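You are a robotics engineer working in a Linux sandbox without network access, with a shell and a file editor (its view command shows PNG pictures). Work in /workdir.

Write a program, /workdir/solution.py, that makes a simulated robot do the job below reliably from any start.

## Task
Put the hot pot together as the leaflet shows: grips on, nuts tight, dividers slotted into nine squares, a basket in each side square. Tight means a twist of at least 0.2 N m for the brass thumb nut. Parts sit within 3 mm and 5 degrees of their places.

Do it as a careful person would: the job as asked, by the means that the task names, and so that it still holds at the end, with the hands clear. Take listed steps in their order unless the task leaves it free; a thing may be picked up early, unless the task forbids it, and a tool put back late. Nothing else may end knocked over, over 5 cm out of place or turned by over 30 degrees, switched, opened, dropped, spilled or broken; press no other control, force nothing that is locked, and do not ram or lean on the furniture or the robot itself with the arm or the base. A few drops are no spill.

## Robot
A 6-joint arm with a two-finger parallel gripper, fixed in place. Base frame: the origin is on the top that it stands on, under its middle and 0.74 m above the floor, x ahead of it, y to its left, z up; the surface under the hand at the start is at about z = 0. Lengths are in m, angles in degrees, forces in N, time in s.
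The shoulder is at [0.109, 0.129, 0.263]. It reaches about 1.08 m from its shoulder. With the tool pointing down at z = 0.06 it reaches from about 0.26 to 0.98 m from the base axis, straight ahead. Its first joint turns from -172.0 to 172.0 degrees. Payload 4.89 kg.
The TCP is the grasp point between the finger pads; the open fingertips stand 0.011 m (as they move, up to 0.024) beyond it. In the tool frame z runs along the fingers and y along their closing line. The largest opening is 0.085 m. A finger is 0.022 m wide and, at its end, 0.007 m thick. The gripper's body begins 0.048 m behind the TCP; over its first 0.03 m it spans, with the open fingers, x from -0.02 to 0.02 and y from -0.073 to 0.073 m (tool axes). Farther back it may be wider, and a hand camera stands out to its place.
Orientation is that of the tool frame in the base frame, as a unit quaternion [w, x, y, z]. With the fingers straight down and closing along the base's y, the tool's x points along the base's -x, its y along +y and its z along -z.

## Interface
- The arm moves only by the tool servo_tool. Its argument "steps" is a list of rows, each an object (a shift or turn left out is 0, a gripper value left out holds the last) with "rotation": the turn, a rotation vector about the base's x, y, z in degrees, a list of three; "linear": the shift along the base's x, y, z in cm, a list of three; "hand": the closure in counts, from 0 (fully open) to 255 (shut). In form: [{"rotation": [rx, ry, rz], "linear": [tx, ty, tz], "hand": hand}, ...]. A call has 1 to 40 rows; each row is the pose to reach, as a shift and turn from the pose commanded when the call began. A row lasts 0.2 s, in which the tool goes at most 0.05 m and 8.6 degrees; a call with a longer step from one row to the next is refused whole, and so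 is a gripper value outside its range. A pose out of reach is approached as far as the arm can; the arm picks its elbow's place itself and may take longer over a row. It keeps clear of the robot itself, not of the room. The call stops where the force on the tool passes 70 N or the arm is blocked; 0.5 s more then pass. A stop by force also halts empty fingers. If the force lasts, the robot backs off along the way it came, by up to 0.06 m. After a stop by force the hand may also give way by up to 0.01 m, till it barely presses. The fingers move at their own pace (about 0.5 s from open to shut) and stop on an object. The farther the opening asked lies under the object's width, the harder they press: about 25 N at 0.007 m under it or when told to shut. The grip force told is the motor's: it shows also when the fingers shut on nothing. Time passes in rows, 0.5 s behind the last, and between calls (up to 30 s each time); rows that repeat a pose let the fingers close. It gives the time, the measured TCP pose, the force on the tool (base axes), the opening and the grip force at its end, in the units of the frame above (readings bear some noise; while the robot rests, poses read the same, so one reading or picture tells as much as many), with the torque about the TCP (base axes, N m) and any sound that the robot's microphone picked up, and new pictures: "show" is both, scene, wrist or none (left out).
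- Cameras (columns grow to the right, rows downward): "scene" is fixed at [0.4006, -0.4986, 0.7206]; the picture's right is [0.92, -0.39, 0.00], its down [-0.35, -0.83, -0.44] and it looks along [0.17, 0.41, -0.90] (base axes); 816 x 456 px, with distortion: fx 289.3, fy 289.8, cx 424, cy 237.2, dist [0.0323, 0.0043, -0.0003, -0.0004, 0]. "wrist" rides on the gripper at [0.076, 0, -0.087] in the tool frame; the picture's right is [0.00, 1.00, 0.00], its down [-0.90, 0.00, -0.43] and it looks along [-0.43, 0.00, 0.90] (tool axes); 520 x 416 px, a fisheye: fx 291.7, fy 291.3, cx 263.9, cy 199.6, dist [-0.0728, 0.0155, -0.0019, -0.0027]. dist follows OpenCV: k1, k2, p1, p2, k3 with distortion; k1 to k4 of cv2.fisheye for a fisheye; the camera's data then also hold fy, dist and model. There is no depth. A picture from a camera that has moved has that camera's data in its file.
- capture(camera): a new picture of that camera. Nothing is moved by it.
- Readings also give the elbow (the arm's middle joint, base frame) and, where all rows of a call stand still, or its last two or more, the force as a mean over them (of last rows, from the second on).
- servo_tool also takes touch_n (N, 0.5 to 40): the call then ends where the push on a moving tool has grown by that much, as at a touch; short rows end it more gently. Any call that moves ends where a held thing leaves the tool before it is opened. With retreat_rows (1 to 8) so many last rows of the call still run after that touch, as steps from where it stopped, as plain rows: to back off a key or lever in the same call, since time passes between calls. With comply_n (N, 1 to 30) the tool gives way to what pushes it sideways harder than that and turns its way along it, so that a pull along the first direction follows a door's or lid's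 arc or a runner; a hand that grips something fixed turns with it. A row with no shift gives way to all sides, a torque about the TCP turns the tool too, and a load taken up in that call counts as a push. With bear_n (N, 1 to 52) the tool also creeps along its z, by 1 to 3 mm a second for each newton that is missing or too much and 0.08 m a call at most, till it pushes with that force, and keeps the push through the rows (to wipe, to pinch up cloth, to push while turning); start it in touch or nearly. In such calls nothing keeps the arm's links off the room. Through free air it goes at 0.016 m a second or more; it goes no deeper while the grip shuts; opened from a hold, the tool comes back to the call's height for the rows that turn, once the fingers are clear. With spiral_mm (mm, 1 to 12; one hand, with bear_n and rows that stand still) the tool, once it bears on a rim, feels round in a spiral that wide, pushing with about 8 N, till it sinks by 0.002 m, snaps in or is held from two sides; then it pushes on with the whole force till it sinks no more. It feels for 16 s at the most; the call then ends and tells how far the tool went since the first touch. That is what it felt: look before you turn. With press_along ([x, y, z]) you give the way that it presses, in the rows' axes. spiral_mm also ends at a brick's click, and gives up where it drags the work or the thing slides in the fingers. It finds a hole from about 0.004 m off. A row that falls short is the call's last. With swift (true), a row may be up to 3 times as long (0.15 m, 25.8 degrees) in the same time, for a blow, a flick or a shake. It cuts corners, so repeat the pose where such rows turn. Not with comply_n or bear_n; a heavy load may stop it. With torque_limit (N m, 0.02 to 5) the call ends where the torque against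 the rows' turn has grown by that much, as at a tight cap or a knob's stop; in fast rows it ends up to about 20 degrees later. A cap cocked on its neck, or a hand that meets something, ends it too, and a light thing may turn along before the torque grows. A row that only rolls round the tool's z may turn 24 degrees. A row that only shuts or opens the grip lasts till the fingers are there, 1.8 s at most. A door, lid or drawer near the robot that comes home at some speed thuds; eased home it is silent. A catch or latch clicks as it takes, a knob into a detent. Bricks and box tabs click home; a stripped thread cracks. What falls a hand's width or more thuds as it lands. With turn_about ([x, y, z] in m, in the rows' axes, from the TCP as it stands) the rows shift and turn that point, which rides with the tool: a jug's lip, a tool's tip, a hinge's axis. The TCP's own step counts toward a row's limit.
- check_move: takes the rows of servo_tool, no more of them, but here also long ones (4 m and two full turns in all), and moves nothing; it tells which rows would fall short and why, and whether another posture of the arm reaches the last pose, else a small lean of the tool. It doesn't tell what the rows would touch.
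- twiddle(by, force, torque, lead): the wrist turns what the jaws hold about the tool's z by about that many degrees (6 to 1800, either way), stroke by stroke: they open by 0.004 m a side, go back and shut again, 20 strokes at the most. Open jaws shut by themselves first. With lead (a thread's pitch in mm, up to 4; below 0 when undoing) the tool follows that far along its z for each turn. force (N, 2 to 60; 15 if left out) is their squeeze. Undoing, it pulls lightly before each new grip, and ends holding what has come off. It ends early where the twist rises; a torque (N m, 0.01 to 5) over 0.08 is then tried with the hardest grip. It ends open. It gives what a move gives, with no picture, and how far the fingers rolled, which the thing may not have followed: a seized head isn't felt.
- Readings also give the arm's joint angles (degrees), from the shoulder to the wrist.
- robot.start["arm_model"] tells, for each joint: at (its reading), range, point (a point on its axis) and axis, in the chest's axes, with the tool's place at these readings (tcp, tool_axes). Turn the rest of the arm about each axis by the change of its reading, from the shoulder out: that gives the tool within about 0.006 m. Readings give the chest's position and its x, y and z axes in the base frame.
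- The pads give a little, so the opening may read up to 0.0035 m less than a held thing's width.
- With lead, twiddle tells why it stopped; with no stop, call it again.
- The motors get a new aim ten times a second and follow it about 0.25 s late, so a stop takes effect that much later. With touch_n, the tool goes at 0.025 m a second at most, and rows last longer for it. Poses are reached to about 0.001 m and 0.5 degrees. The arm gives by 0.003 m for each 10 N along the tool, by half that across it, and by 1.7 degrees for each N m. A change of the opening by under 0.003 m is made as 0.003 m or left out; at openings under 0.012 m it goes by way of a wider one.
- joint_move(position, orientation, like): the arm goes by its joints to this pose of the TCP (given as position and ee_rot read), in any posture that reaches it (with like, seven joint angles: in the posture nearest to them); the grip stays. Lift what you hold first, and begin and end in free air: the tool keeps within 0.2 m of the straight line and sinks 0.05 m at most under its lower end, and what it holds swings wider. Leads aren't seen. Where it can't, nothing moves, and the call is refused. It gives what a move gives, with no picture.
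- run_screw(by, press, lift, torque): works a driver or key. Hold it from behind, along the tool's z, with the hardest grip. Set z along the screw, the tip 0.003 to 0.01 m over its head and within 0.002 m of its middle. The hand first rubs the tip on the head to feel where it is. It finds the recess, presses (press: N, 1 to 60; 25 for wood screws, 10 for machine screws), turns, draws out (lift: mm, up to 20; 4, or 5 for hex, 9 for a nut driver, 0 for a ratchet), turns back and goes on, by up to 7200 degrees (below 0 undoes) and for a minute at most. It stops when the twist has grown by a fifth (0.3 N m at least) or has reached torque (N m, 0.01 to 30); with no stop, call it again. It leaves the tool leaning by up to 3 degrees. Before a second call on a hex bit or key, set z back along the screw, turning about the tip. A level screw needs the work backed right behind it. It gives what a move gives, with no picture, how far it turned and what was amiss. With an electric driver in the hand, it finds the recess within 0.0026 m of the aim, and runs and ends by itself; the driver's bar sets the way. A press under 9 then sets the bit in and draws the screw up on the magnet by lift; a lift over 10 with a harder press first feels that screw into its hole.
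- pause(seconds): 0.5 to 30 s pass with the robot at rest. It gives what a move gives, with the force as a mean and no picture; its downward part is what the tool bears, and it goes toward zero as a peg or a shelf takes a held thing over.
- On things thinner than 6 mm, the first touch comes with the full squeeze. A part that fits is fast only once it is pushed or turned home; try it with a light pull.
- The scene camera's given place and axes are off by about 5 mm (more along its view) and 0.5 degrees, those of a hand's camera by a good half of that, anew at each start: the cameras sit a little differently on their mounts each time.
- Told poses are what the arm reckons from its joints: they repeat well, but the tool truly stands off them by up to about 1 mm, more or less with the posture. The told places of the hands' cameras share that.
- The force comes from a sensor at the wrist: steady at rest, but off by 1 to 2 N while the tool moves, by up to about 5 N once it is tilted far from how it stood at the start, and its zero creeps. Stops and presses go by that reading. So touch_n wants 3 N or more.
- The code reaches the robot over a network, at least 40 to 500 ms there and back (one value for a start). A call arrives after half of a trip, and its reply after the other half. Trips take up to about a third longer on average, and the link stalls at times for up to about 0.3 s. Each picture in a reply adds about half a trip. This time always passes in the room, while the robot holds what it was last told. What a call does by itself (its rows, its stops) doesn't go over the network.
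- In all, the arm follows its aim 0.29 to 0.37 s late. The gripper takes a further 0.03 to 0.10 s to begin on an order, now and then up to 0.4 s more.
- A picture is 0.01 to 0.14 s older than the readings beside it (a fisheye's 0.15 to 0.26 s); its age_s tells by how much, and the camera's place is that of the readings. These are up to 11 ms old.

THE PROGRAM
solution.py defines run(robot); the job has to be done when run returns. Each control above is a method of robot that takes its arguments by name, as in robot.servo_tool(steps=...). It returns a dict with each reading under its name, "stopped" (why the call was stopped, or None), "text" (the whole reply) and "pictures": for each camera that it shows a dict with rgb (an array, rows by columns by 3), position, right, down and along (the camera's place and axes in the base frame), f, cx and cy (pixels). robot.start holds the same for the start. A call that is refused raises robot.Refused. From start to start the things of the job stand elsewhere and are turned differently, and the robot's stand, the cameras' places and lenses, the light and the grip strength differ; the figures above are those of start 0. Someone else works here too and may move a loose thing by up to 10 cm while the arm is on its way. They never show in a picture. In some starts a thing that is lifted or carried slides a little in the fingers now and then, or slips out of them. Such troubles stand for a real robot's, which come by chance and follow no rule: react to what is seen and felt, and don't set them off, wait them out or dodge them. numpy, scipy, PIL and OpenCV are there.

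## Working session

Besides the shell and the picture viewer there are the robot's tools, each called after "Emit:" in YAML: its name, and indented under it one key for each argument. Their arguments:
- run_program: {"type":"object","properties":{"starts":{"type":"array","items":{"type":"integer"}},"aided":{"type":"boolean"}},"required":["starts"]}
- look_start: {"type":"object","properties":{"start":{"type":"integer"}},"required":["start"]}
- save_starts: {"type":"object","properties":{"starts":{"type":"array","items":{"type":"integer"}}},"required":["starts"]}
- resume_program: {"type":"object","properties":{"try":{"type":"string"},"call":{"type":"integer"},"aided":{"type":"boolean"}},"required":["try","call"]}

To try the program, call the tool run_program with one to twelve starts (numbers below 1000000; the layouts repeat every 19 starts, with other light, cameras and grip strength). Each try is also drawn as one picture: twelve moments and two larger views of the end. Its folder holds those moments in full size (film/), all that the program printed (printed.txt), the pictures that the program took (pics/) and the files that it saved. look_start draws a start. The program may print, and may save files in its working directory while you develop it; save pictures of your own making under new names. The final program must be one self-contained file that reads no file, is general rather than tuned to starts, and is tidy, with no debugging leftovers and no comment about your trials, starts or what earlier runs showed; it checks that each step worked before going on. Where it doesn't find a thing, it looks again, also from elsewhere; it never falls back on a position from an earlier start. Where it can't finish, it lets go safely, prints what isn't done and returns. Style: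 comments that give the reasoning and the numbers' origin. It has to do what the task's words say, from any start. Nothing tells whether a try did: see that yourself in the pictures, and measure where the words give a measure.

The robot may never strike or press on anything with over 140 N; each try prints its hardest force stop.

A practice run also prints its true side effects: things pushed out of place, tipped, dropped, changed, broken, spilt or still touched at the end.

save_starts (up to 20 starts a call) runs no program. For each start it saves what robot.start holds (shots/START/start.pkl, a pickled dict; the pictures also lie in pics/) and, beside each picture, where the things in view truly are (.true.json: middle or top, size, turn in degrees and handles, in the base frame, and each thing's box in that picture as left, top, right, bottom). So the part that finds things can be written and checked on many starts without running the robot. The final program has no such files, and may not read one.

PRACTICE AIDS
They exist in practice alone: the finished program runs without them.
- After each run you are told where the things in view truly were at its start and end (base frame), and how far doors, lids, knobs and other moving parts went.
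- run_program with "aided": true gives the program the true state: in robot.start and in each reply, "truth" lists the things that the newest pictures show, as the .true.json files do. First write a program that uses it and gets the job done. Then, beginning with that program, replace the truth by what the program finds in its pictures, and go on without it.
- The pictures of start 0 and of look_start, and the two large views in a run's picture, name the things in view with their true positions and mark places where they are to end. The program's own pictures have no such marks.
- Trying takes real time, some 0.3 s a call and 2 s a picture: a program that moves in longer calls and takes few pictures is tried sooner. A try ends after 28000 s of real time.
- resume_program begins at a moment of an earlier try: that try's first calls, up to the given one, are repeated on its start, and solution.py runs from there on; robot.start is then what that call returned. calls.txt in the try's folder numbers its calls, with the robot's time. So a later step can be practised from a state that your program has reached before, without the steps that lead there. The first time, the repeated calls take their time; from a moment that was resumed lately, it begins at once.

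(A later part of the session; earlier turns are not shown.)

```bash
cd /workdir/dev/src; wc -l *.py; cat 00_head.py 05_parts.py 10_camera.py 20_world.py
```

```text
    98 00_head.py
    95 05_parts.py
   101 10_camera.py
   147 20_world.py
   186 30_arm.py
   156 40_find.py
   186 50_measure.py
   237 55_fallen.py
   185 60_cell.py
   309 70_take.py
   188 80_put.py
   370 85_recover.py
   109 90_job.py
    57 dbg.py
    22 t1.py
    11 t2.py
    12 t3.py
    44 t4.py
    30 t5.py
     8 t_state.py
  2551 total
"""Puts the nine-square hot pot together in the leaflet's order.

Lengths are in metres, angles in degrees, all in the base frame unless said otherwise.
A tool pose is [x, y, z, yaw, pitch, roll]: the hand camera looks towards the heading `yaw` and
the jaws close across it; `pitch` leans the fingers from straight down towards that heading, and
`roll` leans them to its right.
"""
import collections
import contextlib
import copy
import functools
import itertools
import math

import cv2
import numpy as np
from scipy import ndimage
from scipy.optimize import least_squares, minimize
from scipy.spatial.transform import Rotation

UP = np.array([0.0, 0.0, 1.0])


class Trouble(Exception):
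    """A step did not go as it should; the message says what was seen or felt."""


class NoWay(Trouble):
    """A move was not begun, since the arm would not get there freely."""


class Stuck(NoWay):
    """A move ended short of its goal."""


class Astray(Trouble):
    """A part is not where or how it should be, but somewhere near `spot`."""

    def __init__(self, message, spot):
        super().__init__(message)
        self.spot = spot


class Dropped(Astray):
    """What the hand held has left it."""


def unit(v):
    return v / np.linalg.norm(v, axis=-1, keepdims=True)


def wrap(angle, period=360.0):
    return (angle + period / 2) % period - period / 2


def apart(a, b):
    return math.hypot(a[0] - b[0], a[1] - b[1])


def heading(yaw):
    a = np.radians(yaw)
    return np.stack([np.cos(a), np.sin(a), np.zeros_like(a)], -1)


def bearing(v):
    return np.degrees(np.arctan2(v[..., 1], v[..., 0]))


def level_axes(yaw):
    return np.stack([heading(yaw), heading(yaw + 90.0), UP], -1)


def tool_axes(pose):
    """The tool's x, y and z as columns, for one pose or for many."""
    ahead, left = heading(pose[..., 3]), heading(pose[..., 3] + 90.0)
    pitch, roll = np.radians(pose[..., 4:5]), np.radians(pose[..., 5:6])
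    down = ahead * np.sin(pitch) - UP * np.cos(pitch)
    return np.stack([-ahead * np.cos(pitch) - UP * np.sin(pitch), left * np.cos(roll) + down * np.sin(roll),
                     down * np.cos(roll) - left * np.sin(roll)], -1)


def make_pose(point, yaw, pitch=0.0, roll=0.0):
    return np.array([*point, yaw, pitch, roll], float)


def pose_of(point, axes):
    x, y, z = axes.T
    return make_pose(point, bearing(-x), *np.degrees([math.asin(-x[2]), math.atan2(-y[2], -z[2])]))


def shifted(pose, by):
    return pose + [*by, 0.0, 0.0, 0.0]


def raised(pose, by):
    return shifted(pose, by * UP)


# ---------------------------------------------------------------------------------- the parts
# Sizes as measured in the hand camera's pictures. A thing's origin is the middle of its foot and
# its x runs along its length; the pot's x runs through both lugs.

RIM_RADIUS, RIM_TOP, POT_FLOOR = 0.1158, 0.0717, 0.004
LUG_END, LUG_HALF_WIDTH, LUG_TOP = 0.160, 0.033, 0.058
STUD_X, STUD_TOP = 0.146, 0.084
GRIP_HALF, GRIP_HEIGHT, HOLE_PITCH = (0.040, 0.014), 0.014, 0.025
NUT_RADIUS, NUT_COLLAR, NUT_HEIGHT = 0.0125, 0.004, 0.014
NUT_TOP = LUG_TOP + GRIP_HEIGHT + NUT_HEIGHT   # once it is tight
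DIVIDER_HALF, DIVIDER_HEIGHT, SLOT_X = 0.103, 0.058, 0.036
RACK_TOP, RACK_POSTS = 0.068, 0.028            # the tops of its dividers and of its posts
RACK_SLOTS = (-0.06, -0.02, 0.02, 0.06)
BASKET_RADIUS, BASKET_RIM = 0.027, 0.0514
KNOB_RADIUS, KNOB_FOOT, KNOB_TOP = 0.0076, 0.079, 0.111
SQUARE_X = 0.0737                              # midway between a divider and the pot's wall
LEAFLET_HALF, LEAFLET_TOP, LEAFLET_DEPTH = 0.21, 0.265, 0.195
LOOSE_KINDS, ROUND_KINDS = ("grip", "nut", "basket"), ("nut", "basket")


class Thing:
    def __init__(self, kind, place, axes):
        self.kind, self.place, self.axes = kind, np.array(place, float), axes

    @property
    def yaw(self):
        return bearing(self.axes[:, 1]) - 90.0

    @property
    def tilt(self):
        return math.degrees(math.acos(np.clip(self.axes[2, 2], -1.0, 1.0)))

    @property
    def middle(self):
        return self.point([0.0, 0.0, MIDDLES[self.kind]])

    @property
    def skin(self):
        return self.point(SKINS[self.kind])

    def point(self, local):
        return self.place + np.asarray(local, float) @ self.axes.T

    def moved(self, change):
        """A copy shifted and turned (radians) along its own axes."""
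        return Thing(self.kind, self.point(change[:3]),
                     self.axes @ Rotation.from_rotvec(change[3:6]).as_matrix())

    def nudged(self, change):
        """A copy shifted along its own axes and turned (radians) about its middle."""
        moved = self.moved(change)
        return centred(self.kind, self.middle + moved.place - self.place, moved.axes)

    def flipped(self):
        return self.nudged(np.array([0.0, 0.0, 0.0, math.pi, 0.0, 0.0]))


def upright(kind, place, yaw):
    return Thing(kind, place, level_axes(yaw))


def box(half_x, half_y, low, high):
    return np.array(list(itertools.product((-half_x, half_x), (-half_y, half_y), (low, high))))


def sheet(half_x, half_y, height):
    """Points about a centimetre apart on the two long sides of a box."""
    along, up = np.linspace(-half_x, half_x, round(200 * half_x) + 1), np.linspace(0, height, round(100 * height) + 1)
    return np.array(list(itertools.product(along, {-half_y, half_y}, up)))


def rings(*levels):
    """Points round a turned body, given as (radius, height) pairs."""
    return np.vstack([radius * heading(np.arange(0.0, 360.0, 15.0)) + height * UP for radius, height in levels])


# The coloured body of each small part, as points of its convex hull.
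BODIES = {"grip": box(*GRIP_HALF, 0.0, GRIP_HEIGHT),
          "nut": rings((0.007, 0.0), (NUT_RADIUS, NUT_COLLAR), (NUT_RADIUS, NUT_HEIGHT)),
          "basket": rings((0.005, KNOB_FOOT), (KNOB_RADIUS, KNOB_FOOT + 0.003),
                          (KNOB_RADIUS, KNOB_TOP - 0.006), (0.005, KNOB_TOP))}
CUP = rings((BASKET_RADIUS, 0.0), (BASKET_RADIUS, BASKET_RIM))

# Points all over each part, and the height of the middle about which it is turned over.
SKINS = {"grip": sheet(*GRIP_HALF, GRIP_HEIGHT), "nut": BODIES["nut"],
         "basket": np.vstack([BODIES["basket"], CUP, rings((BASKET_RADIUS, BASKET_RIM / 2))]),
         "divider": sheet(DIVIDER_HALF, 0.0, DIVIDER_HEIGHT)}
MIDDLES = {"grip": GRIP_HEIGHT / 2, "nut": (NUT_COLLAR + NUT_HEIGHT) / 2, "basket": (KNOB_FOOT + KNOB_TOP) / 2,
           "divider": DIVIDER_HEIGHT / 2}


def centred(kind, middle, axes):
    return Thing(kind, middle - MIDDLES[kind] * axes[:, 2], axes)


# ---------------------------------------------------------------------------------- pictures

TABLE_RGB = np.array([128.0, 150.0, 128.0])    # balancing the table to this makes the steel grey
WIDEST = 1.3                                   # radians off the axis, beyond any picture's corner


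class View:
    """One picture with its camera model, its colours balanced on the green table."""

    def __init__(self, picture, opening=0.085, mount=np.zeros(6)):
        self.told_place = np.array(picture["position"], float)
        axes = np.array([picture["right"], picture["down"], picture["along"]], float).T
        self.told_axes = Rotation.from_matrix(axes).as_matrix()
        self.focal = np.array([picture["f"], picture.get("fy", picture["f"])])
        self.middle = np.array([picture["cx"], picture["cy"]])
        self.lens = np.array(picture.get("dist", np.zeros(4)), float)
        self.fisheye = picture.get("model") == "fisheye"
        self.set_mount(mount)

        rgb = picture["rgb"].astype(np.float32)
        self.burnt = rgb.max(-1) > 250
        glare = ramp(rgb.min(-1, keepdims=True), 190.0, 225.0)
        r, g, b = np.moveaxis(rgb, -1, 0)
        table = (g - (r + b) / 2 > 0.09 * g) & (g > 1.03 * r) & (g > 50)
        if table.sum() > 500:
            rgb *= (TABLE_RGB / np.median(rgb[table], axis=0)).astype(np.float32)
        self.rgb = rgb + glare * (rgb.mean(-1, keepdims=True) - rgb)       # glare is white in any light
        self.free = self.unhidden(opening) if self.fisheye else np.ones_like(table)

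    def set_mount(self, mount):
        """`mount`: the camera's shift and turn (radians) off its told place, in its own axes."""
        self.place = self.told_place + self.told_axes @ mount[:3]
        self.axes = self.told_axes @ Rotation.from_rotvec(mount[3:]).as_matrix()

    def unhidden(self, opening):
        """Pixels inside the fisheye's circle that the fingers leave free (their outline as it
        shows in the hand camera's pictures, a few pixels wider)."""
        row, col = np.indices(self.rgb.shape[:2])
        side = np.abs(col - self.middle[0])
        beside = side - (44 + 1300 * opening)
        between = (side < 1060 * opening - 8) & (row < 358)
        outside = (beside > 0) & (row < 282 + 0.4 * beside)
        ahead = row < 226 + 210 * opening
        return (np.hypot(side, row - self.middle[1]) < 286) & (ahead | between | outside)

    def without(self, bodies):
        """A copy that is blind where these convex bodies (each a set of points) show."""
        hidden = np.zeros(self.free.shape, np.uint8)
        for body in bodies:
            cv2.fillConvexPoly(hidden, cv2.convexHull(self.project(body).round().astype(np.int32)), 1)
        view = copy.copy(self)
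        view.free = self.free & (cv2.dilate(hidden, np.ones((7, 7), np.uint8)) == 0)
        return view

    def radius_at(self, angle):
        t = angle if self.fisheye else np.tan(angle)
        terms = self.lens if self.fisheye else self.lens[:2]
        return t * np.polyval([*terms[::-1], 1.0], t * t)

    def project(self, points):
        q = (points - self.place) @ self.axes
        across = np.hypot(q[..., 0], q[..., 1]) + 1e-12
        radius = self.radius_at(np.minimum(np.arctan2(across, q[..., 2]), WIDEST))
        return q[..., :2] * (radius / across)[..., None] * self.focal + self.middle

    def rays(self, pixels):
        flat = (pixels - self.middle) / self.focal + 1e-12
        angles = np.linspace(0.0, WIDEST, 200)
        angle = np.interp(np.linalg.norm(flat, axis=-1, keepdims=True), self.radius_at(angles), angles)
        return np.concatenate([unit(flat) * np.sin(angle), np.cos(angle)], -1) @ self.axes.T

    def read(self, image, points):
        """Values of `image` where a grid of points shows; NaN where the camera sees nothing."""
        return self.at(image, self.project(points))

    def at(self, image, pixels):
        image = np.where(self.free, image, np.nan).astype(np.float32)
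        return cv2.remap(image, pixels.astype(np.float32), None, cv2.INTER_LINEAR,
                         borderValue=math.nan)

    def looks(self):
        """How much each pixel looks like each material, from 0 to 1. The limits lie between the
        materials' hues, which hold in shade. As (warm, yellow): table (-0.14, 0.14), steel (0, 0),
        grip (0.31, 0.23), rack (0.18, 0.27), brass (0.18, 0.58), a basket's knob (0.63, 0.18)."""
        r, g, b = np.moveaxis(cv2.GaussianBlur(self.rgb, (3, 3), 0.6) + 4.0, -1, 0)
        warm, yellow = (r - g) / np.maximum(r, g), (g - b) / np.maximum(g, b)
        grey = ramp(warm, -0.09, -0.04) * ramp(warm, 0.16, 0.10) * ramp(np.abs(yellow), 0.17, 0.11)
        return {"table": ramp(warm, -0.04, -0.09) * ramp(yellow, 0.02, 0.07),
                "steel": grey * ramp(g, 35.0, 50.0),
                "paper": grey * ramp(g, 90.0, 130.0),
                "wood": ramp(warm, 0.14, 0.22) * ramp(np.abs(warm - yellow - 0.08), 0.19, 0.12),
                "rack": ramp(warm, 0.03, 0.09) * ramp(np.abs(warm - yellow + 0.09), 0.19, 0.12) * ramp(yellow, 0.12, 0.18),
                "brass": ramp(yellow - warm, 0.20, 0.30) * ramp(warm, -0.06, 0.0),
                "red": ramp(warm - yellow, 0.20, 0.32) * ramp(warm, 0.25, 0.35)}


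def ramp(value, zero_at, one_at):
    return np.clip((value - zero_at) / (one_at - zero_at), 0.0, 1.0)


# ---------------------------------------------------------------------------------- the room

# The arm's lengths, from the joint places in robot.start["arm_model"].
SHOULDER = np.array([0.06, 0.0, 0.263])        # on the first joint's axis
UPPER_ARM, FOREARM, WRIST_LINK, HAND_LENGTH = 0.425, 0.392, 0.100, 0.242
SIDE_OFFSET = 0.134                            # the hand stands this far left of the arm's plane
STRETCH = (0.160, 0.803)                       # shoulder to wrist, short of the elbow's limits
WRIST_TURN = 168.0                             # the last joint stops at 175


def finger_reach(opening):
    """How far the fingertips stand beyond the TCP: they swing on a 57 mm link, from 11 mm when
    open to 24 mm when shut."""
    return math.sqrt(0.05715 ** 2 - (opening / 2 - 0.0049) ** 2) - 0.033


def hand_balls(opening):
    """Balls (x, y, z, radius in the tool's axes) that cover the fingers, the body and the camera."""
    tip, half = finger_reach(opening) + 0.001, opening / 2
    finger = [(0.007, half + 0.0035, tip - 0.004, 0.0045), (-0.007, half + 0.0035, tip - 0.004, 0.0045),
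              (0.0, half + 0.005, tip - 0.022, 0.012), (0.0, half + 0.015, tip - 0.048, 0.019),
              (0.0, half / 2 + 0.038, tip - 0.072, 0.020), (0.0, 0.053, -0.070, 0.022)]
    body = [(0.0, 0.0, -0.072, 0.025), (0.0, 0.0, -0.115, 0.045), (0.0, 0.0, -0.170, 0.045),
            (0.082, 0.0, -0.090, 0.033), (0.055, 0.0, -0.115, 0.020), (-0.044, 0.0, -0.100, 0.036)]
    return np.array(finger + [(x, -y, z, r) for x, y, z, r in finger] + body)


def posture(poses):
    """For tool poses: how far each lies within reach (below 0: out of it), the first joint's
    angle, and balls that cover the arm's links with the elbow up."""
    axes = tool_axes(poses)
    hand, ahead = axes[..., 2], -axes[..., 0]
    wrist = poses[:, :3] - HAND_LENGTH * hand
    out = wrist - SHOULDER
    radius = np.maximum(np.hypot(out[:, 0], out[:, 1]), SIDE_OFFSET + 1e-6)
    swing = bearing(out) - np.degrees(np.arcsin(SIDE_OFFSET / radius))
    forward, left = heading(swing), heading(swing + 90.0)
    link = unit(np.cross(hand, left))
    knuckle = wrist - WRIST_LINK * link
    u, v = ((knuckle - SHOULDER) * forward).sum(1), knuckle[:, 2] - SHOULDER[2]
    stretch = np.hypot(u, v)
    roll = np.degrees(np.arctan2((np.cross(link, ahead) * hand).sum(1), (link * ahead).sum(1)))
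    spare = np.min([stretch - STRETCH[0], STRETCH[1] - stretch, u - 0.03,
                    (WRIST_TURN - np.abs(roll)) * 0.002], axis=0)

    cosine = (UPPER_ARM ** 2 + stretch ** 2 - FOREARM ** 2) / (2 * UPPER_ARM * stretch)
    rise = (np.arctan2(v, u) + np.arccos(np.clip(cosine, -1, 1)))[:, None]
    elbow = SHOULDER + UPPER_ARM * (np.cos(rise) * forward + np.sin(rise) * UP)
    forearm_end = knuckle - SIDE_OFFSET * left
    centres = [wrist, knuckle]
    centres += [elbow + t * (forearm_end - elbow) for t in np.linspace(0, 1, 7)]
    centres += [SHOULDER + t * (elbow - SHOULDER) + SIDE_OFFSET * left for t in np.linspace(0.2, 1, 5)]
    return spare, swing, np.stack(centres, 1)


# The radii of those balls: joint housings, and the thinner tubes between them.
LINK_RADII = np.array([0.055, 0.062, 0.062, *[0.048] * 5, *[0.062] * 6])


def block(centre, yaw, half_x, half_y, top, rounding=0.0, bottom=-1.0):
    """An upright obstacle: a rectangle grown by `rounding`, from `bottom` up to `top`."""
    return [centre[0], centre[1], yaw, half_x, half_y, top, rounding, bottom]


STAND = [block((0.02, -0.04), 0.0, 0.135, 0.17, 0.10),     # the plate that the robot stands on
         block((-0.08, -0.165), 0.0, 0.0, 0.0, 1.2, 0.035)]    # and the pole on its corner
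COLUMN = [block(SHOULDER, 0.0, 0.0, 0.0, 0.34, 0.085)]     # the robot's own foot


def blocks_of(thing):
    place, yaw = thing.place, thing.yaw
    if thing.kind == "leaflet":
        steps = [(0.165 * k / 10, LEAFLET_TOP * (k + 1) / 10) for k in range(10)]      # a tent, as a stair
        return [block(thing.point([(front + LEAFLET_DEPTH) / 2, 0, 0]), yaw, (LEAFLET_DEPTH - front) / 2,
                      LEAFLET_HALF + 0.01, top) for front, top in steps]
    if thing.kind == "wall":
        return [block(thing.point([1.0, 0, 0]), yaw, 1.01, 3.0, 3.0)]                  # with 1 cm to spare
    if thing.kind.startswith("pot"):
        return [block(place, yaw, 0.0, 0.0, RIM_TOP, RIM_RADIUS)] + [
            block(thing.point([x, 0, 0]), yaw, *GRIP_HALF[::-1], NUT_TOP) for x in (STUD_X, -STUD_X)]
    foot = place[2]
    shapes = {"rack": [(0.0, 0.0, RACK_TOP, 0.125)],
              "divider": [(DIVIDER_HALF, 0.001, foot + DIVIDER_HEIGHT, 0.0)],
              "grip": [(*GRIP_HALF, foot + GRIP_HEIGHT, 0.0, foot)],
              "nut": [(0.0, 0.0, foot + NUT_HEIGHT, NUT_RADIUS, foot)],
              "basket": [(0.0, 0.0, foot + BASKET_RIM, BASKET_RADIUS), (0.0, 0.0, foot + KNOB_TOP, KNOB_RADIUS)]}
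    return [block(place, yaw, *shape) for shape in shapes[thing.kind]]


def details_of(thing):
    """The bare pot and the bare rack piece by piece, for reaching into them."""
    def both(x, y, *shape):
        return [block(thing.point([side * x, y, 0.0]), thing.yaw, *shape) for side in (1, -1)]

    if thing.kind == "rack":
        posts = [b for y in RACK_SLOTS for b in both(0.06, y, 0.008, 0.009, RACK_POSTS)]
        return [block(thing.place, thing.yaw, 0.07, 0.08, RACK_TOP - DIVIDER_HEIGHT), *posts]
    wall = [block(thing.point((RIM_RADIUS - 0.0035) * heading(turn)), thing.yaw + turn, 0.0033, 0.01, RIM_TOP)
            for turn in np.arange(0.0, 360.0, 10.0)]
    guides = [b for y in (SLOT_X, -SLOT_X) for b in both(0.098, y, 0.007, 0.004, 0.06)]
    lugs = both(LUG_END - 0.023, 0.0, 0.023, LUG_HALF_WIDTH, LUG_TOP, 0.0, LUG_TOP - 0.004)
    studs = both(STUD_X, 0.0, 0.0, 0.0, STUD_TOP, 0.003, LUG_TOP)
    return [block(thing.place, 0.0, 0.0, 0.0, POT_FLOOR, 0.11), *wall, *guides, *lugs, *studs]


def block_round(part):
    """One obstacle round a part that lies any way up."""
    axis = part.axes[:, 2 if part.kind == "basket" else 0]
    axes = level_axes(bearing(axis))
    low, high = (part.skin @ axes).min(0), (part.skin @ axes).max(0)
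    return block(axes @ (low + high) / 2, bearing(axis), *(high - low)[:2] / 2, high[2])


def load_balls(held):
    """Balls that cover a held thing, whose place and axes are given in the tool's."""
    local = {"grip": [(x, 0.0, 0.014, 0.015) for x in (-0.028, 0.0, 0.028)],
             "nut": [(0.0, 0.0, 0.013, 0.014)],
             "basket": [(0.0, 0.0, 0.026, 0.032)],
             "divider": [(x, 0.0, z, 0.016) for x in np.linspace(-0.09, 0.09, 7) for z in (0.015, 0.043)]}[held.kind]
    return np.array([[*held.point(ball[:3]), ball[3]] for ball in local])


def distance(points, blocks):
    """From each point to the nearest block; below 0 inside one."""
    x, y, yaw, half_x, half_y, top, rounding, bottom = np.array(blocks).T
    dx, dy = points[..., :1] - x, points[..., 1:2] - y
    c, s = np.cos(np.radians(yaw)), np.sin(np.radians(yaw))
    u, v = np.abs(dx * c + dy * s) - half_x, np.abs(dy * c - dx * s) - half_y
    flat = np.hypot(np.maximum(u, 0), np.maximum(v, 0)) + np.minimum(np.maximum(u, v), 0) - rounding
    over = np.maximum(points[..., 2:] - top, bottom - points[..., 2:])
    return (np.hypot(np.maximum(flat, 0), np.maximum(over, 0))
            + np.minimum(np.maximum(flat, over), 0)).min(-1)


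def clearance(poses, balls, blocks, overreach=0.0):
    """For each pose, the least gap from the hand (with its load) and the arm to the obstacles,
    the shoulder's own housing among them; a pose out of reach gets -1."""
    spare, swing, links = posture(poses)
    centres = poses[:, None, :3] + np.einsum("nij,mj->nmi", tool_axes(poses), balls[:, :3])
    housing = np.linalg.norm(centres - SHOULDER - SIDE_OFFSET * heading(swing + 90.0)[:, None], axis=-1) - 0.10
    hand = np.minimum(distance(centres, blocks + STAND + COLUMN), housing) - balls[:, 3]
    arm = np.minimum(distance(links, blocks + STAND), links[..., 2]) - LINK_RADII
    # The fingertips are meant to come down to the table, the rest of the hand is not.
    table = np.where(balls[:, 2] < -0.015, centres[..., 2] - balls[:, 3], np.inf)
    return np.where(spare < -overreach, -1.0, np.min([hand.min(1), arm.min(1), table.min(1)], axis=0))
```

```bash
cd /workdir/dev/src; cat 30_arm.py
```

```text
# ---------------------------------------------------------------------------------- moving

# Openings that the jaws reach at these closure counts, as the gripper reads them.
JAW_OPENINGS = [0.0, 0.0099, 0.0211, 0.0320, 0.0419, 0.0640, 0.0851]
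JAW_COUNTS = [255, 224, 192, 160, 128, 64, 0]
ROW_SHIFT, ROW_TURN = 0.042, 7.0               # a row may go 0.05 m and 8.6 degrees


def to_polar(pose):
    """[radius, bearing, z, yaw from the arm's plane, pitch, roll] about the first joint. Paths that
    are straight in these terms neither cut through the base nor wind the wrist past its stop."""
    out = pose[:3] - SHOULDER
    swing = posture(pose[None])[1][0]
    yaw = swing + wrap(pose[3] - swing)
    return np.array([math.hypot(out[0], out[1]), bearing(out), pose[2], yaw - bearing(out), *pose[4:]])


def from_polar(polar):
    flat = SHOULDER + polar[:, :1] * heading(polar[:, 1])
    return np.column_stack([flat[:, :2], polar[:, 2], polar[:, 3] + polar[:, 1], polar[:, 4:]])


def in_rows(dense):
    """Picks rows from a densely sampled path, starting and ending gently."""
    turns = Rotation.from_matrix(tool_axes(dense))
    cost = np.maximum(np.linalg.norm(np.diff(dense[:, :3], axis=0), axis=1) / ROW_SHIFT,
                      np.degrees((turns[1:] * turns[:-1].inv()).magnitude()) / ROW_TURN)
    along = np.concatenate([[0.0], np.cumsum(cost + 1e-9)])
    count = math.ceil(along[-1]) + 2
    pace = np.minimum(1.0, 0.4 * np.minimum(np.arange(count) + 1, count - np.arange(count)))
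    at = np.cumsum(pace) / pace.sum() * along[-1]
    return np.column_stack([np.interp(at, along, column) for column in dense.T])


def polar_path(corners):
    legs = [from_polar(np.linspace(a, b, 30)) for a, b in zip(corners, corners[1:])]
    return in_rows(np.vstack(legs))


def above(polar, height):
    """A polar pose raised to `height`, and drawn in as far as the arm's reach then calls for."""
    if polar[2] >= height:
        return polar
    options = np.array([[polar[0] - inward, polar[1], height, *polar[3:]] for inward in np.arange(0.0, 0.1, 0.01)])
    return options[np.argmax(posture(from_polar(options))[0] > 0.002)]


def is_free(rows, start, balls, blocks, margin):
    """Whether these rows keep `margin` off everything. From a start that is closer than that to
    something, they have to lead steadily out. In passing, the arm may use a little of the reach
    that is kept in reserve."""
    poses = np.vstack([start, rows, (rows[1:] + rows[:-1]) / 2])
    gaps = clearance(poses, balls, blocks, overreach=0.004)
    leaving = max(gaps[0], -0.05) - 0.002 + 0.1 * np.linalg.norm(poses[:, :3] - start[:3], axis=1)
    return (gaps >= np.minimum(margin, leaving))[1:].all()


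def route(start, goal, balls, blocks, lowest):
    """Rows that go up to at least `lowest`, across and down, 15 mm off everything or at need 6 mm
    (or as far off as the ends are); or None. Where no plain arc will do, the arm swings before or
    after it changes its reach, or turns the hand at mid reach, if need be well ahead of the pole."""
    ends = clearance(np.array([start, goal]), balls, blocks)
    if ends[1] < 0:
        return None
    a, b = to_polar(start), to_polar(goal)
    half, ahead = (a + b) / 2, np.array([1.0, 0.7, 1.0, 1.0, 1.0, 1.0])
    detours = ([], [(a[0], half)], [(b[0], half)], *([(radius, a), (radius, b)] for radius in (0.55, 0.75, 0.42)),
               [(a[0], (a + half) / 2), (0.55, half), (0.55, b)], [(b[0] - 0.1, b)],
               [(0.75, a * ahead), (0.75, b * ahead)])
    for margin, detour, height in itertools.product((0.015, 0.006), detours, lowest + np.array([0.0, 0.05, 0.12, 0.2])):
        over_a, over_b = above(a, height), above(b, height)
        level = max(over_a[2], over_b[2])
        rows = polar_path([a, over_a, *([radius, c[1], level, *c[3:]] for radius, c in detour), over_b, b])
        if is_free(rows, start, balls, blocks, np.clip(ends.min() - 0.002, 0.0, margin)):
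            return rows
    return None


class Arm:
    """The robot's controls in terms of absolute poses."""

    def __init__(self, robot):
        self.robot = robot
        self.mount = np.zeros(6)
        self.bias = np.zeros(3)
        self.sightings = []
        self.take(robot.start)

    def take(self, reading):
        """Keeps a reading. Rows count from the last commanded pose, which is taken to be the
        measured one; so each move also works off the small error that the last one left."""
        self.reading = reading
        w, x, y, z = reading["ee_rot"]
        self.point = np.array(reading["position"], float) - self.bias
        self.axes = Rotation.from_quat([x, y, z, w]).as_matrix()
        self.opening = reading["opening"]
        return reading

    @property
    def pose(self):
        return pose_of(self.point, self.axes)

    def rows_to(self, poses):
        turns = Rotation.from_matrix(tool_axes(poses) @ self.axes.T)
        return [{"linear": ((pose[:3] - self.point) * 100).tolist(), "rotation": turn.tolist()}
                for pose, turn in zip(poses, turns.as_rotvec(degrees=True))]

    def call(self, control, **arguments):
        """Works one of the robot's controls; returns why it was stopped, if it was."""
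        try:
            return self.take(getattr(self.robot, control)(**arguments))["stopped"] or ""
        except self.robot.Refused as refusal:
            raise Trouble(f"{control} was refused: {refusal}") from refusal

    def servo(self, rows, **options):
        before = self.opening
        stop = self.call("servo_tool", steps=rows, **options)
        emptied = "hand" not in rows[0] and before > 0.001 and self.opening < min(before / 2, 0.0007)
        if "left the tool" in stop or emptied:
            raise Dropped("it slipped out of the fingers", self.point)
        return stop

    def follow(self, poses, **options):
        """Runs through the poses and comes to rest; tells whether a touch that was asked for ended
        that. From anything else that stops it, the arm draws back the way it came."""
        most = 22 if np.ptp(poses[:, 3]) > 90 else 39      # a call stays under half a turn
        for part in np.array_split(poses, math.ceil(len(poses) / most)):
            path, rows = np.vstack([self.pose, part]), self.rows_to(part)
            stop = self.servo(rows + rows[-1:], **options)
            if "force" in stop and "touch_n" in options:
                return True
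            if stop:
                here = np.argmin([np.abs(self.offset_to(pose) * [1, 1, 1, 0.005, 0.005, 0.005]).sum() for pose in path])
                self.servo(self.rows_to(self.line_to(path[max(0, here - 2)])))
            if stop or "out of reach" in self.reading["text"]:
                raise Stuck(f"a move ended early: {stop or 'out of reach'}")
        return False

    def offset_to(self, goal):
        offset = goal - self.pose
        offset[3] = wrap(offset[3])
        return offset

    def line_to(self, goal):
        return in_rows(self.pose + np.linspace(0, self.offset_to(goal), 10))

    def straight(self, goal):
        self.follow(self.line_to(goal))

    def settle_on(self, goal):
        """Long moves end up to 1 mm and 0.5 degrees off; short ones take most of that away."""
        for _ in range(4):
            offset = self.offset_to(goal)
            if np.abs(offset[:3]).max() < 0.00025 and np.abs(offset[3:]).max() < 0.15:
                break
            self.straight(goal)

    def feel(self, goal, force, pace=0.002):
        """A slow straight move (`pace` a row, as a stop takes effect 0.3 s late) that ends at a
        touch; tells whether it did."""
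        offset = self.offset_to(goal)
        count = min(39, math.ceil(np.linalg.norm(offset[:3]) / pace + 0.1))
        return self.follow(self.pose + np.linspace(0, offset, count + 1)[1:], touch_n=force)

    def jaws(self, opening):
        count = float(np.interp(opening, JAW_OPENINGS, JAW_COUNTS))
        self.servo([{"hand": count}] * 3)
        return self.opening

    def look(self):
        """A picture from the hand, after a rest longer than the picture's age."""
        self.servo([{}] * 2, show="wrist")
        view = View(self.reading["pictures"]["wrist"], self.opening, self.mount)
        self.sightings.append((view.told_axes, self.reading["position"] - view.told_place))
        return view

    def find_bias(self):
        """The told places of the tool and of its camera disagree by up to a millimetre, the same
        way all over the table. Pictures taken all ways round tell that from the fixed step
        between the two; from here on the tool is read in the camera's terms."""
        design = np.vstack([np.hstack([axes, np.eye(3)[:, :2]]) for axes, _ in self.sightings])
        steps = np.concatenate([step for _, step in self.sightings])
        self.bias[:2] = np.linalg.lstsq(design, steps, rcond=None)[0][3:]
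        self.take(self.reading)
```

```bash
cd /workdir/dev/src; cat 40_find.py 50_measure.py
```

```text
# ---------------------------------------------------------------------------------- finding

class Plan:
    """A square of the table seen from above, put together from several pictures. What lies at
    the plan's height is sharp in it; other things are smeared, differently by each picture."""

    def __init__(self, views, centre, half, height, cell):
        ticks = np.arange(-half, half + cell / 2, cell)
        x, y = np.meshgrid(ticks + centre[0], ticks + centre[1])
        self.points = np.stack([x, y, np.full_like(x, height)], -1)
        self.cell = cell
        self.sights = []
        for view in views:
            sight = view.place - self.points
            steepness = sight[..., 2] / np.linalg.norm(sight, axis=-1)
            self.sights.append((view, view.project(self.points), steepness ** 6))

    def share(self, material):
        """The material's share in each cell, steep pictures counting most; 0 where none shows."""
        total, weights = 0.0, 1e-9
        for view, pixels, weight in self.sights:
            value = view.at(view.looks[material], pixels)
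            total = total + np.nan_to_num(value) * weight
            weights = weights + np.isfinite(value) * weight
        return (total / weights).astype(np.float32)

    def mean_over(self, image, shape, reach, yaw):
        """The mean of `image` over a shape (a test of x, y) laid on every cell, turned by `yaw`."""
        count = math.ceil(reach / self.cell)
        x, y = np.meshgrid(*[np.arange(-3 * count - 1, 3 * count + 2) * self.cell / 3] * 2)
        c, s = math.cos(math.radians(yaw)), math.sin(math.radians(yaw))
        fine = shape(x * c + y * s, y * c - x * s).astype(np.float32)
        kernel = cv2.resize(fine, (2 * count + 1,) * 2, interpolation=cv2.INTER_AREA)
        return cv2.filter2D(image, -1, kernel / kernel.sum(), borderType=cv2.BORDER_CONSTANT)

    def peaks(self, score_at, yaws, least, apart, allowed=True):
        """The best places and turns by `score_at(yaw)`, as (score, [x, y, 0], yaw), best first."""
        scores = np.array([score_at(yaw) for yaw in yaws])
        best = scores.max(0) * allowed
        found = []
        while best.max() > least:
            at = np.unravel_index(best.argmax(), best.shape)
            found.append((float(best[at]), self.points[at] * [1, 1, 0], yaws[scores[:, at[0], at[1]].argmax()]))
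            best[np.linalg.norm(self.points - self.points[at], axis=-1) < apart] = 0.0
        return found


def rectangle(half_x, half_y, middle_x=0.0):
    return lambda x, y: (np.abs(x - middle_x) < half_x) & (np.abs(y) < half_y)


def ring(inner, outer):
    return lambda x, y: (np.hypot(x, y) >= inner) & (np.hypot(x, y) < outer)


def frame(half_x, half_y, gap, width):
    outer = rectangle(half_x + gap + width, half_y + gap + width)
    return lambda x, y: outer(x, y) & ~rectangle(half_x + gap, half_y + gap)(x, y)


def spot_pots(views, centre, half):
    """Steel discs of the pot's size with the table round them and a lug on either side."""
    plan = Plan(views, centre, half, 0.064, 0.005)
    steel, table = plan.share("steel"), plan.share("table")
    disc = plan.mean_over(steel, ring(0.0, 0.106), 0.11, 0.0) * plan.mean_over(table, ring(0.121, 0.14), 0.14, 0.0)

    def score(yaw):
        lugs = plan.mean_over(steel, lambda x, y: rectangle(0.02, 0.033, 0.14)(np.abs(x), y), 0.165, yaw)
        return disc * (1.0 + lugs) / 2

    return plan.peaks(score, np.arange(0.0, 180.0, 4.0), 0.2, 0.15)


def spot_leaflets(views, pot):
    """The leaflet's lower edge, 0.42 long: paper behind it, table before it and past its ends
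    (which tells it from the table's own edge). The yaw points from that edge to the back."""
    plan = Plan(views, pot, 0.6, 0.0, 0.005)
    paper, table = plan.share("paper"), plan.share("table")

    def past_ends(x, y):
        return rectangle(0.015, 0.245, 0.015)(x, y) & (np.abs(y) > 0.215)

    def score(yaw):
        return (plan.mean_over(paper, rectangle(0.015, 0.21, 0.015), 0.215, yaw)
                * plan.mean_over(table, rectangle(0.015, 0.21, -0.015), 0.215, yaw)
                * (0.3 + 0.7 * plan.mean_over(table, past_ends, 0.25, yaw))
                * ((plan.points - pot) @ heading(yaw) > 0.12))

    near = np.linalg.norm(plan.points - pot, axis=-1) < 0.35
    return plan.peaks(score, np.arange(0.0, 360.0, 3.0), 0.35, 0.3, near)


def spot_wall(views, leaflet):
    """The wall stands along the table's edge behind the leaflet, which may be some degrees askew to
    it. That edge shows to both sides of the leaflet; where it doesn't, the leaflet's back stands in."""
    plan = Plan(views, leaflet.place, 0.65, 0.0, 0.005)
    table, points = plan.share("table").ravel(), plan.points.reshape(-1, 3) - leaflet.place
    found = [(0.2, LEAFLET_DEPTH, leaflet.yaw)]
    for yaw in leaflet.yaw + np.arange(-12.0, 12.1, 0.5):
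        back, side, _ = (points @ level_axes(yaw)).T
        beside = np.abs(np.abs(side) - 0.45) < 0.15
        sums, depths = np.histogram(back[beside], 60, (0.05, 0.35), weights=table[beside])
        steps = np.correlate(sums / np.histogram(back[beside], depths)[0], [0.5, 0.5, -0.5, -0.5])
        found.append((steps.max(), depths[steps.argmax() + 2], yaw))
    _, depth, yaw = max(found)
    note('wall', *max(found))  #DBG
    return upright("wall", leaflet.place + depth * heading(yaw), yaw)


# What each loose thing shows from above: material, height, its shape, a band round it that is
# free of that material, and the reach of both.
PATCHES = {"grip": ("wood", 0.012, rectangle(0.038, 0.012), frame(0.040, 0.014, 0.006, 0.008), 0.062),
           "nut": ("brass", 0.011, ring(0.003, 0.012), ring(0.020, 0.028), 0.028),
           "basket": ("red", 0.098, ring(0.0, 0.007), ring(0.020, 0.028), 0.028),
           "rack": ("rack", 0.020, ring(0.0, 0.060), ring(0.130, 0.160), 0.160)}


def spot_parts(views, kind, centre, half, blocks):
    """Things of a kind that lie clear of these obstacles. The table has to show round them,
    which rules out the leaflet's drawings and the furniture."""
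    material, height, shape, band, reach = PATCHES[kind]
    plan = Plan(views, centre, half + reach, height, 0.006 if kind == "rack" else 0.002)
    stuff = plan.share(material)
    allowed = plan.mean_over(plan.share("table"), band, reach, 0.0) > 0.25
    allowed &= np.linalg.norm((plan.points - centre)[..., :2], axis=-1) < half
    if blocks:
        allowed[allowed] = distance(plan.points[allowed] * [1, 1, 0], blocks) > 0.006

    def score(yaw):
        return plan.mean_over(stuff, shape, reach, yaw) - plan.mean_over(stuff, band, reach, yaw)

    yaws = np.arange(0.0, 180.0, 6.0) if kind == "grip" else [0.0]
    return plan.peaks(score, yaws, 0.4, 0.75 * reach, allowed)


def spot_dividers(views, rack):
    """The dividers' faces mirror the table and the rack, but their top edges show as grey lines."""
    plan = Plan(views, rack, 0.2, RACK_TOP, 0.001)
    steel = plan.share("steel")

    def score(yaw):
        return (plan.mean_over(steel, rectangle(0.101, 0.0013), 0.11, yaw)
                - plan.mean_over(steel, frame(0.101, 0.0013, 0.003, 0.005), 0.11, yaw))

    near = np.linalg.norm((plan.points - rack)[..., :2], axis=-1) < 0.11
    rough = plan.peaks(score, np.arange(0.0, 180.0, 2.0), 0.12, 1.0, near)
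    if not rough:
        return []
    found = []
    for peak in plan.peaks(score, rough[0][2] + np.arange(-3.0, 3.1, 0.5), 0.3, 0.02, near):
        # A line also fits fairly well when shifted along itself; keep the best on each line.
        if all(abs((peak[1] - other[1]) @ heading(other[2] + 90.0)) > 0.015 for other in found):
            found.append(peak)
    return found


# ---------------------------------------------------------------------------------- measuring

def circle(radius, count, middle_x=0.0):
    """Points on a level circle, and the outward direction at each."""
    out = heading(np.arange(count) * 360.0 / count)
    return out * radius + [middle_x, 0.0, 0.0], out


def sides(start, end, outward, count):
    """Points on a level line and on its mirror image through the origin."""
    points, out = np.linspace([*start, 0.0], [*end, 0.0], count), np.tile([*outward, 0.0], (count, 1))
    return np.vstack([points, -points]), np.vstack([out, -out])


def silhouette(eye, curve, low, high, rounding=0.0):
    """The outline of an upright prism with rounded edges: its lower edge where a side faces the
    eye, else its upper one. Rows of (point, direction along the edge, direction outward)."""
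    points, out = curve
    facing = ((eye - points) * out).sum(1) > 0
    core = points - rounding * out + np.where(facing, low + rounding, high - rounding)[:, None] * UP
    along = np.cross(UP, out)
    normal = unit(np.cross(along, core - eye))
    normal *= np.sign((normal * out).sum(1))[:, None]
    return np.stack([core + rounding * normal, along, normal], 1)


def hole(eye, radius, middle_x, top):
    points, out = circle(radius, 16, middle_x)
    return silhouette(eye, (points, -out), top, top)


def pot_outline(eye, grips):
    """The rim where the table shows behind it, and what is bare of the lugs. The first grip
    goes on the lug at +x."""
    points, out = circle(RIM_RADIUS, 180)
    clear = (out @ eye < RIM_RADIUS - 0.016) & (np.abs(points[:, 1]) > LUG_HALF_WIDTH)
    curves = [sides((0.121, y), (0.157, y), (0, np.sign(y)), 28) for y in (LUG_HALF_WIDTH, -LUG_HALF_WIDTH)]
    curves.append(sides((LUG_END, -0.029), (LUG_END, 0.029), (1, 0), 24))
    lugs = np.vstack([silhouette(eye, curve, LUG_TOP - 0.003, LUG_TOP) for curve in curves])
    x = lugs[:, 0, 0]
    bare = (np.abs(x) < STUD_X - GRIP_HALF[1] - 0.002) | (grips == 0) | ((grips == 1) & (x < 0))
    return np.vstack([silhouette(eye, (points[clear], out[clear]), 0.0, RIM_TOP, 0.0064), lugs[bare]])


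def grip_outline(eye):
    x, y = GRIP_HALF
    curves = [sides((0.004 - x, y), (x - 0.004, y), (0, 1), 24), sides((x, 0.003 - y), (x, y - 0.003), (1, 0), 16)]
    return np.vstack([silhouette(eye, curve, 0.0, GRIP_HEIGHT) for curve in curves]
                     + [hole(eye, 0.0032 if k else 0.0036, k * HOLE_PITCH, GRIP_HEIGHT) for k in (-1, 0, 1)])


def nut_outline(eye):
    return np.vstack([silhouette(eye, circle(NUT_RADIUS, 64), NUT_COLLAR, NUT_HEIGHT, 0.001),
                      hole(eye, 0.003, 0.0, NUT_HEIGHT)])


def knob_outline(eye):
    return silhouette(eye, circle(KNOB_RADIUS, 36), KNOB_FOOT, KNOB_TOP, 0.006)


def basket_outline(eye):
    rim = silhouette(eye, circle(BASKET_RADIUS, 96), BASKET_RIM - 0.0024, BASKET_RIM, 0.0012)
    return np.vstack([knob_outline(eye), rim])


# For each kind: its outline, a mix of red, green and blue that is higher on it than beside it,
# and the least step in that mix that counts as its edge (about a third of the step in good light).
NOT_GREEN = (0.5, -1.0, 0.5)
POT_KINDS = ("pot", "pot with one grip", "pot with two grips")
OUTLINES = {**{kind: (functools.partial(pot_outline, grips=grips), NOT_GREEN, 9.0)
               for grips, kind in enumerate(POT_KINDS)},
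            "grip": (grip_outline, (1.0, -1.0, 0.0), 8.0),
            "nut": (nut_outline, (1.0, 0.0, -1.0), 14.0),
            "basket": (basket_outline, (1.0, -1.0, 0.0), 10.0),
            "knob": (knob_outline, (1.0, -1.0, 0.0), 15.0)}


def trace(view, thing, reach):
    """Looks for the thing's outline within `reach` pixels of where it should show. Returns the
    outline's points that were found, the pixels and normals there, and how many were in sight."""
    outline, mix, least = OUTLINES[thing.kind]
    points, along, out = np.moveaxis(outline((view.place - thing.place) @ thing.axes), 1, 0)
    pixels = view.project(thing.point(points))
    tangent = unit(view.project(thing.point(points + 1e-4 * along)) - pixels)
    normal = tangent[:, ::-1] * [1, -1]
    normal *= np.sign(((view.project(thing.point(points + 1e-4 * out)) - pixels) * normal).sum(1))[:, None]

    offsets = np.arange(-reach - 4.0, reach + 4.1, 0.5)
    across = pixels[:, None] + normal[:, None] * offsets[:, None]
    image = view.rgb @ np.float32(mix)
    if thing.kind in POT_KINDS:
        image[view.burnt] = np.nan                     # glare on the steel spreads past its edge
    profile = np.mean([view.at(image, across + side * tangent[:, None]) for side in (-1, 0, 1)], axis=0)
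    in_sight = np.isfinite(profile[:, np.abs(offsets) < 4.1]).all(1)

    # The edge is the strongest step down; its place follows from the area under that step.
    windows = np.lib.stride_tricks.sliding_window_view(profile, 17, axis=1)
    drop = np.nan_to_num(windows[..., 2:8].mean(-1) - windows[..., 9:15].mean(-1), nan=-1.0)
    best = drop.argmax(1)
    window = windows[np.arange(len(best)), best]
    inside, outside = window[:, 1:4].mean(1), window[:, 13:16].mean(1)
    step = np.maximum(inside - outside, 1e-6)
    shift = 0.5 * (((window[:, 4:13] - outside[:, None]) / step[:, None]).sum(1) - 4.5)
    found = (step > least) & (np.abs(shift) < 1.0)
    edges = pixels + normal * (offsets[best + 8] + shift)[:, None]
    return points[found], edges[found], normal[found], in_sight.sum()


def spread(x, y, z, about_x, about_y, about_z):
    """How far a thing may be from where it is thought to be, along and about its own axes."""
    return np.array([x, y, z, *np.radians([about_x, about_y, about_z])])


ON_TABLE = spread(0.02, 0.02, 0.0001, 0.005, 0.005, 10.0)
UNTURNED = spread(0.02, 0.02, 0.0001, 0.005, 0.005, 0.3)
MOUNT = spread(0.003, 0.003, 0.003, 0.3, 0.3, 0.3)     # as the robot's description gives it


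def softened(miss):
    """A miss as it counts in a least-squares fit in which the large ones hardly matter."""
    return np.sign(miss) * np.sqrt(np.log1p(miss ** 2))


def fit(views, thing, leeway, reaches=(8, 4, 2), calibrate=False):
    """Moves a thing, and with `calibrate` also the camera's mount, till its outline lies on the
    edges in the pictures. Returns the thing, the share of the outline that then lies within a
    pixel of an edge, and the mount."""
    scale = np.concatenate([leeway, MOUNT]) if calibrate else leeway
    state = np.zeros(len(scale))
    for reach in reaches:
        traces = [trace(view, thing.moved(state * scale), reach) for view in views]

        def misses(state):
            moved = thing.moved(state * scale)
            for view in views if calibrate else ():
                view.set_mount(state[6:] * MOUNT)
            return np.concatenate([((view.project(moved.point(points)) - edges) * normals).sum(1)
                                   for view, (points, edges, normals, _) in zip(views, traces)])

        def costs(state):
            # Edges are good to about half a pixel; those much farther off are someone else's.
            soft = max(0.5, reach / 5)
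            return np.concatenate([softened(misses(state) / soft), state])

        state = least_squares(costs, state, max_nfev=25).x
    share = (np.abs(misses(state)) < 1.0).sum() / max(20, sum(t[3] for t in traces))
    return thing.moved(state * scale), share, (state * scale)[6:]


def top_edge(view, divider, along):
    """Colours across a divider's top edge, 5 mm to either side, at these places along it. The
    band lies at the foot of the 3 mm chamfers, where the divider has its full length."""
    x, y = np.meshgrid(along, np.arange(-0.005, 0.0051, 0.0005))
    points = divider.point(np.stack([x, y, np.full_like(x, DIVIDER_HEIGHT - 0.003)], -1))
    return np.stack([view.read(view.rgb[..., channel], points) for channel in range(3)], -1)


def divider_shift(view, divider, ends=(1, -1)):
    """How far along itself a divider stands from where it is thought to be, by the given ends of
    its top edge, and how plainly (0 to 1) they show. The edge differs from both its sides."""
    shifts = np.arange(-0.034, 0.0341, 0.00025)
    step = np.repeat([1.0, -1.0], 16) / 16             # 4 mm of edge, then 4 mm without
    scores = []
    for end in ends:
        band = top_edge(view, divider, end * DIVIDER_HALF + shifts)
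        band = np.stack([band.mean(-1), 3.0 * band @ NOT_GREEN], -1)
        contrast = np.minimum(*[np.linalg.norm(band[7:14] - side, axis=-1) for side in (band[:7], band[14:])])
        shows = ramp(contrast.max(0), 12.0, 36.0)
        scores.append(np.nan_to_num(np.correlate(shows, end * step, "valid")))
    score = (np.mean(scores, 0) + np.min(scores, 0)) / 2
    best = score.argmax()
    return shifts[best + 15] + 0.000125, score[best]


def slots_up(view, divider, ends=(1, -1)):
    """Whether the top edge is broken at the slots towards these ends. An open slot shows the wooden
    rack, and has under half of the steel's blue; a mere reflection seldom takes a quarter."""
    def dip(end):
        along = end * SLOT_X + np.arange(-0.012, 0.0121, 0.0005)
        blue = np.convolve(np.nan_to_num(top_edge(view, divider, along)[6:15, :, 2]).max(0), np.ones(3) / 3, "valid")
        return 1.0 - blue[13:-13].min() / max(1.0, min(blue[:8].mean(), blue[-8:].mean()))

    note('dip', [dip(end) for end in ends])  #DBG
    return np.mean([dip(end) for end in ends]) > 0.3
```

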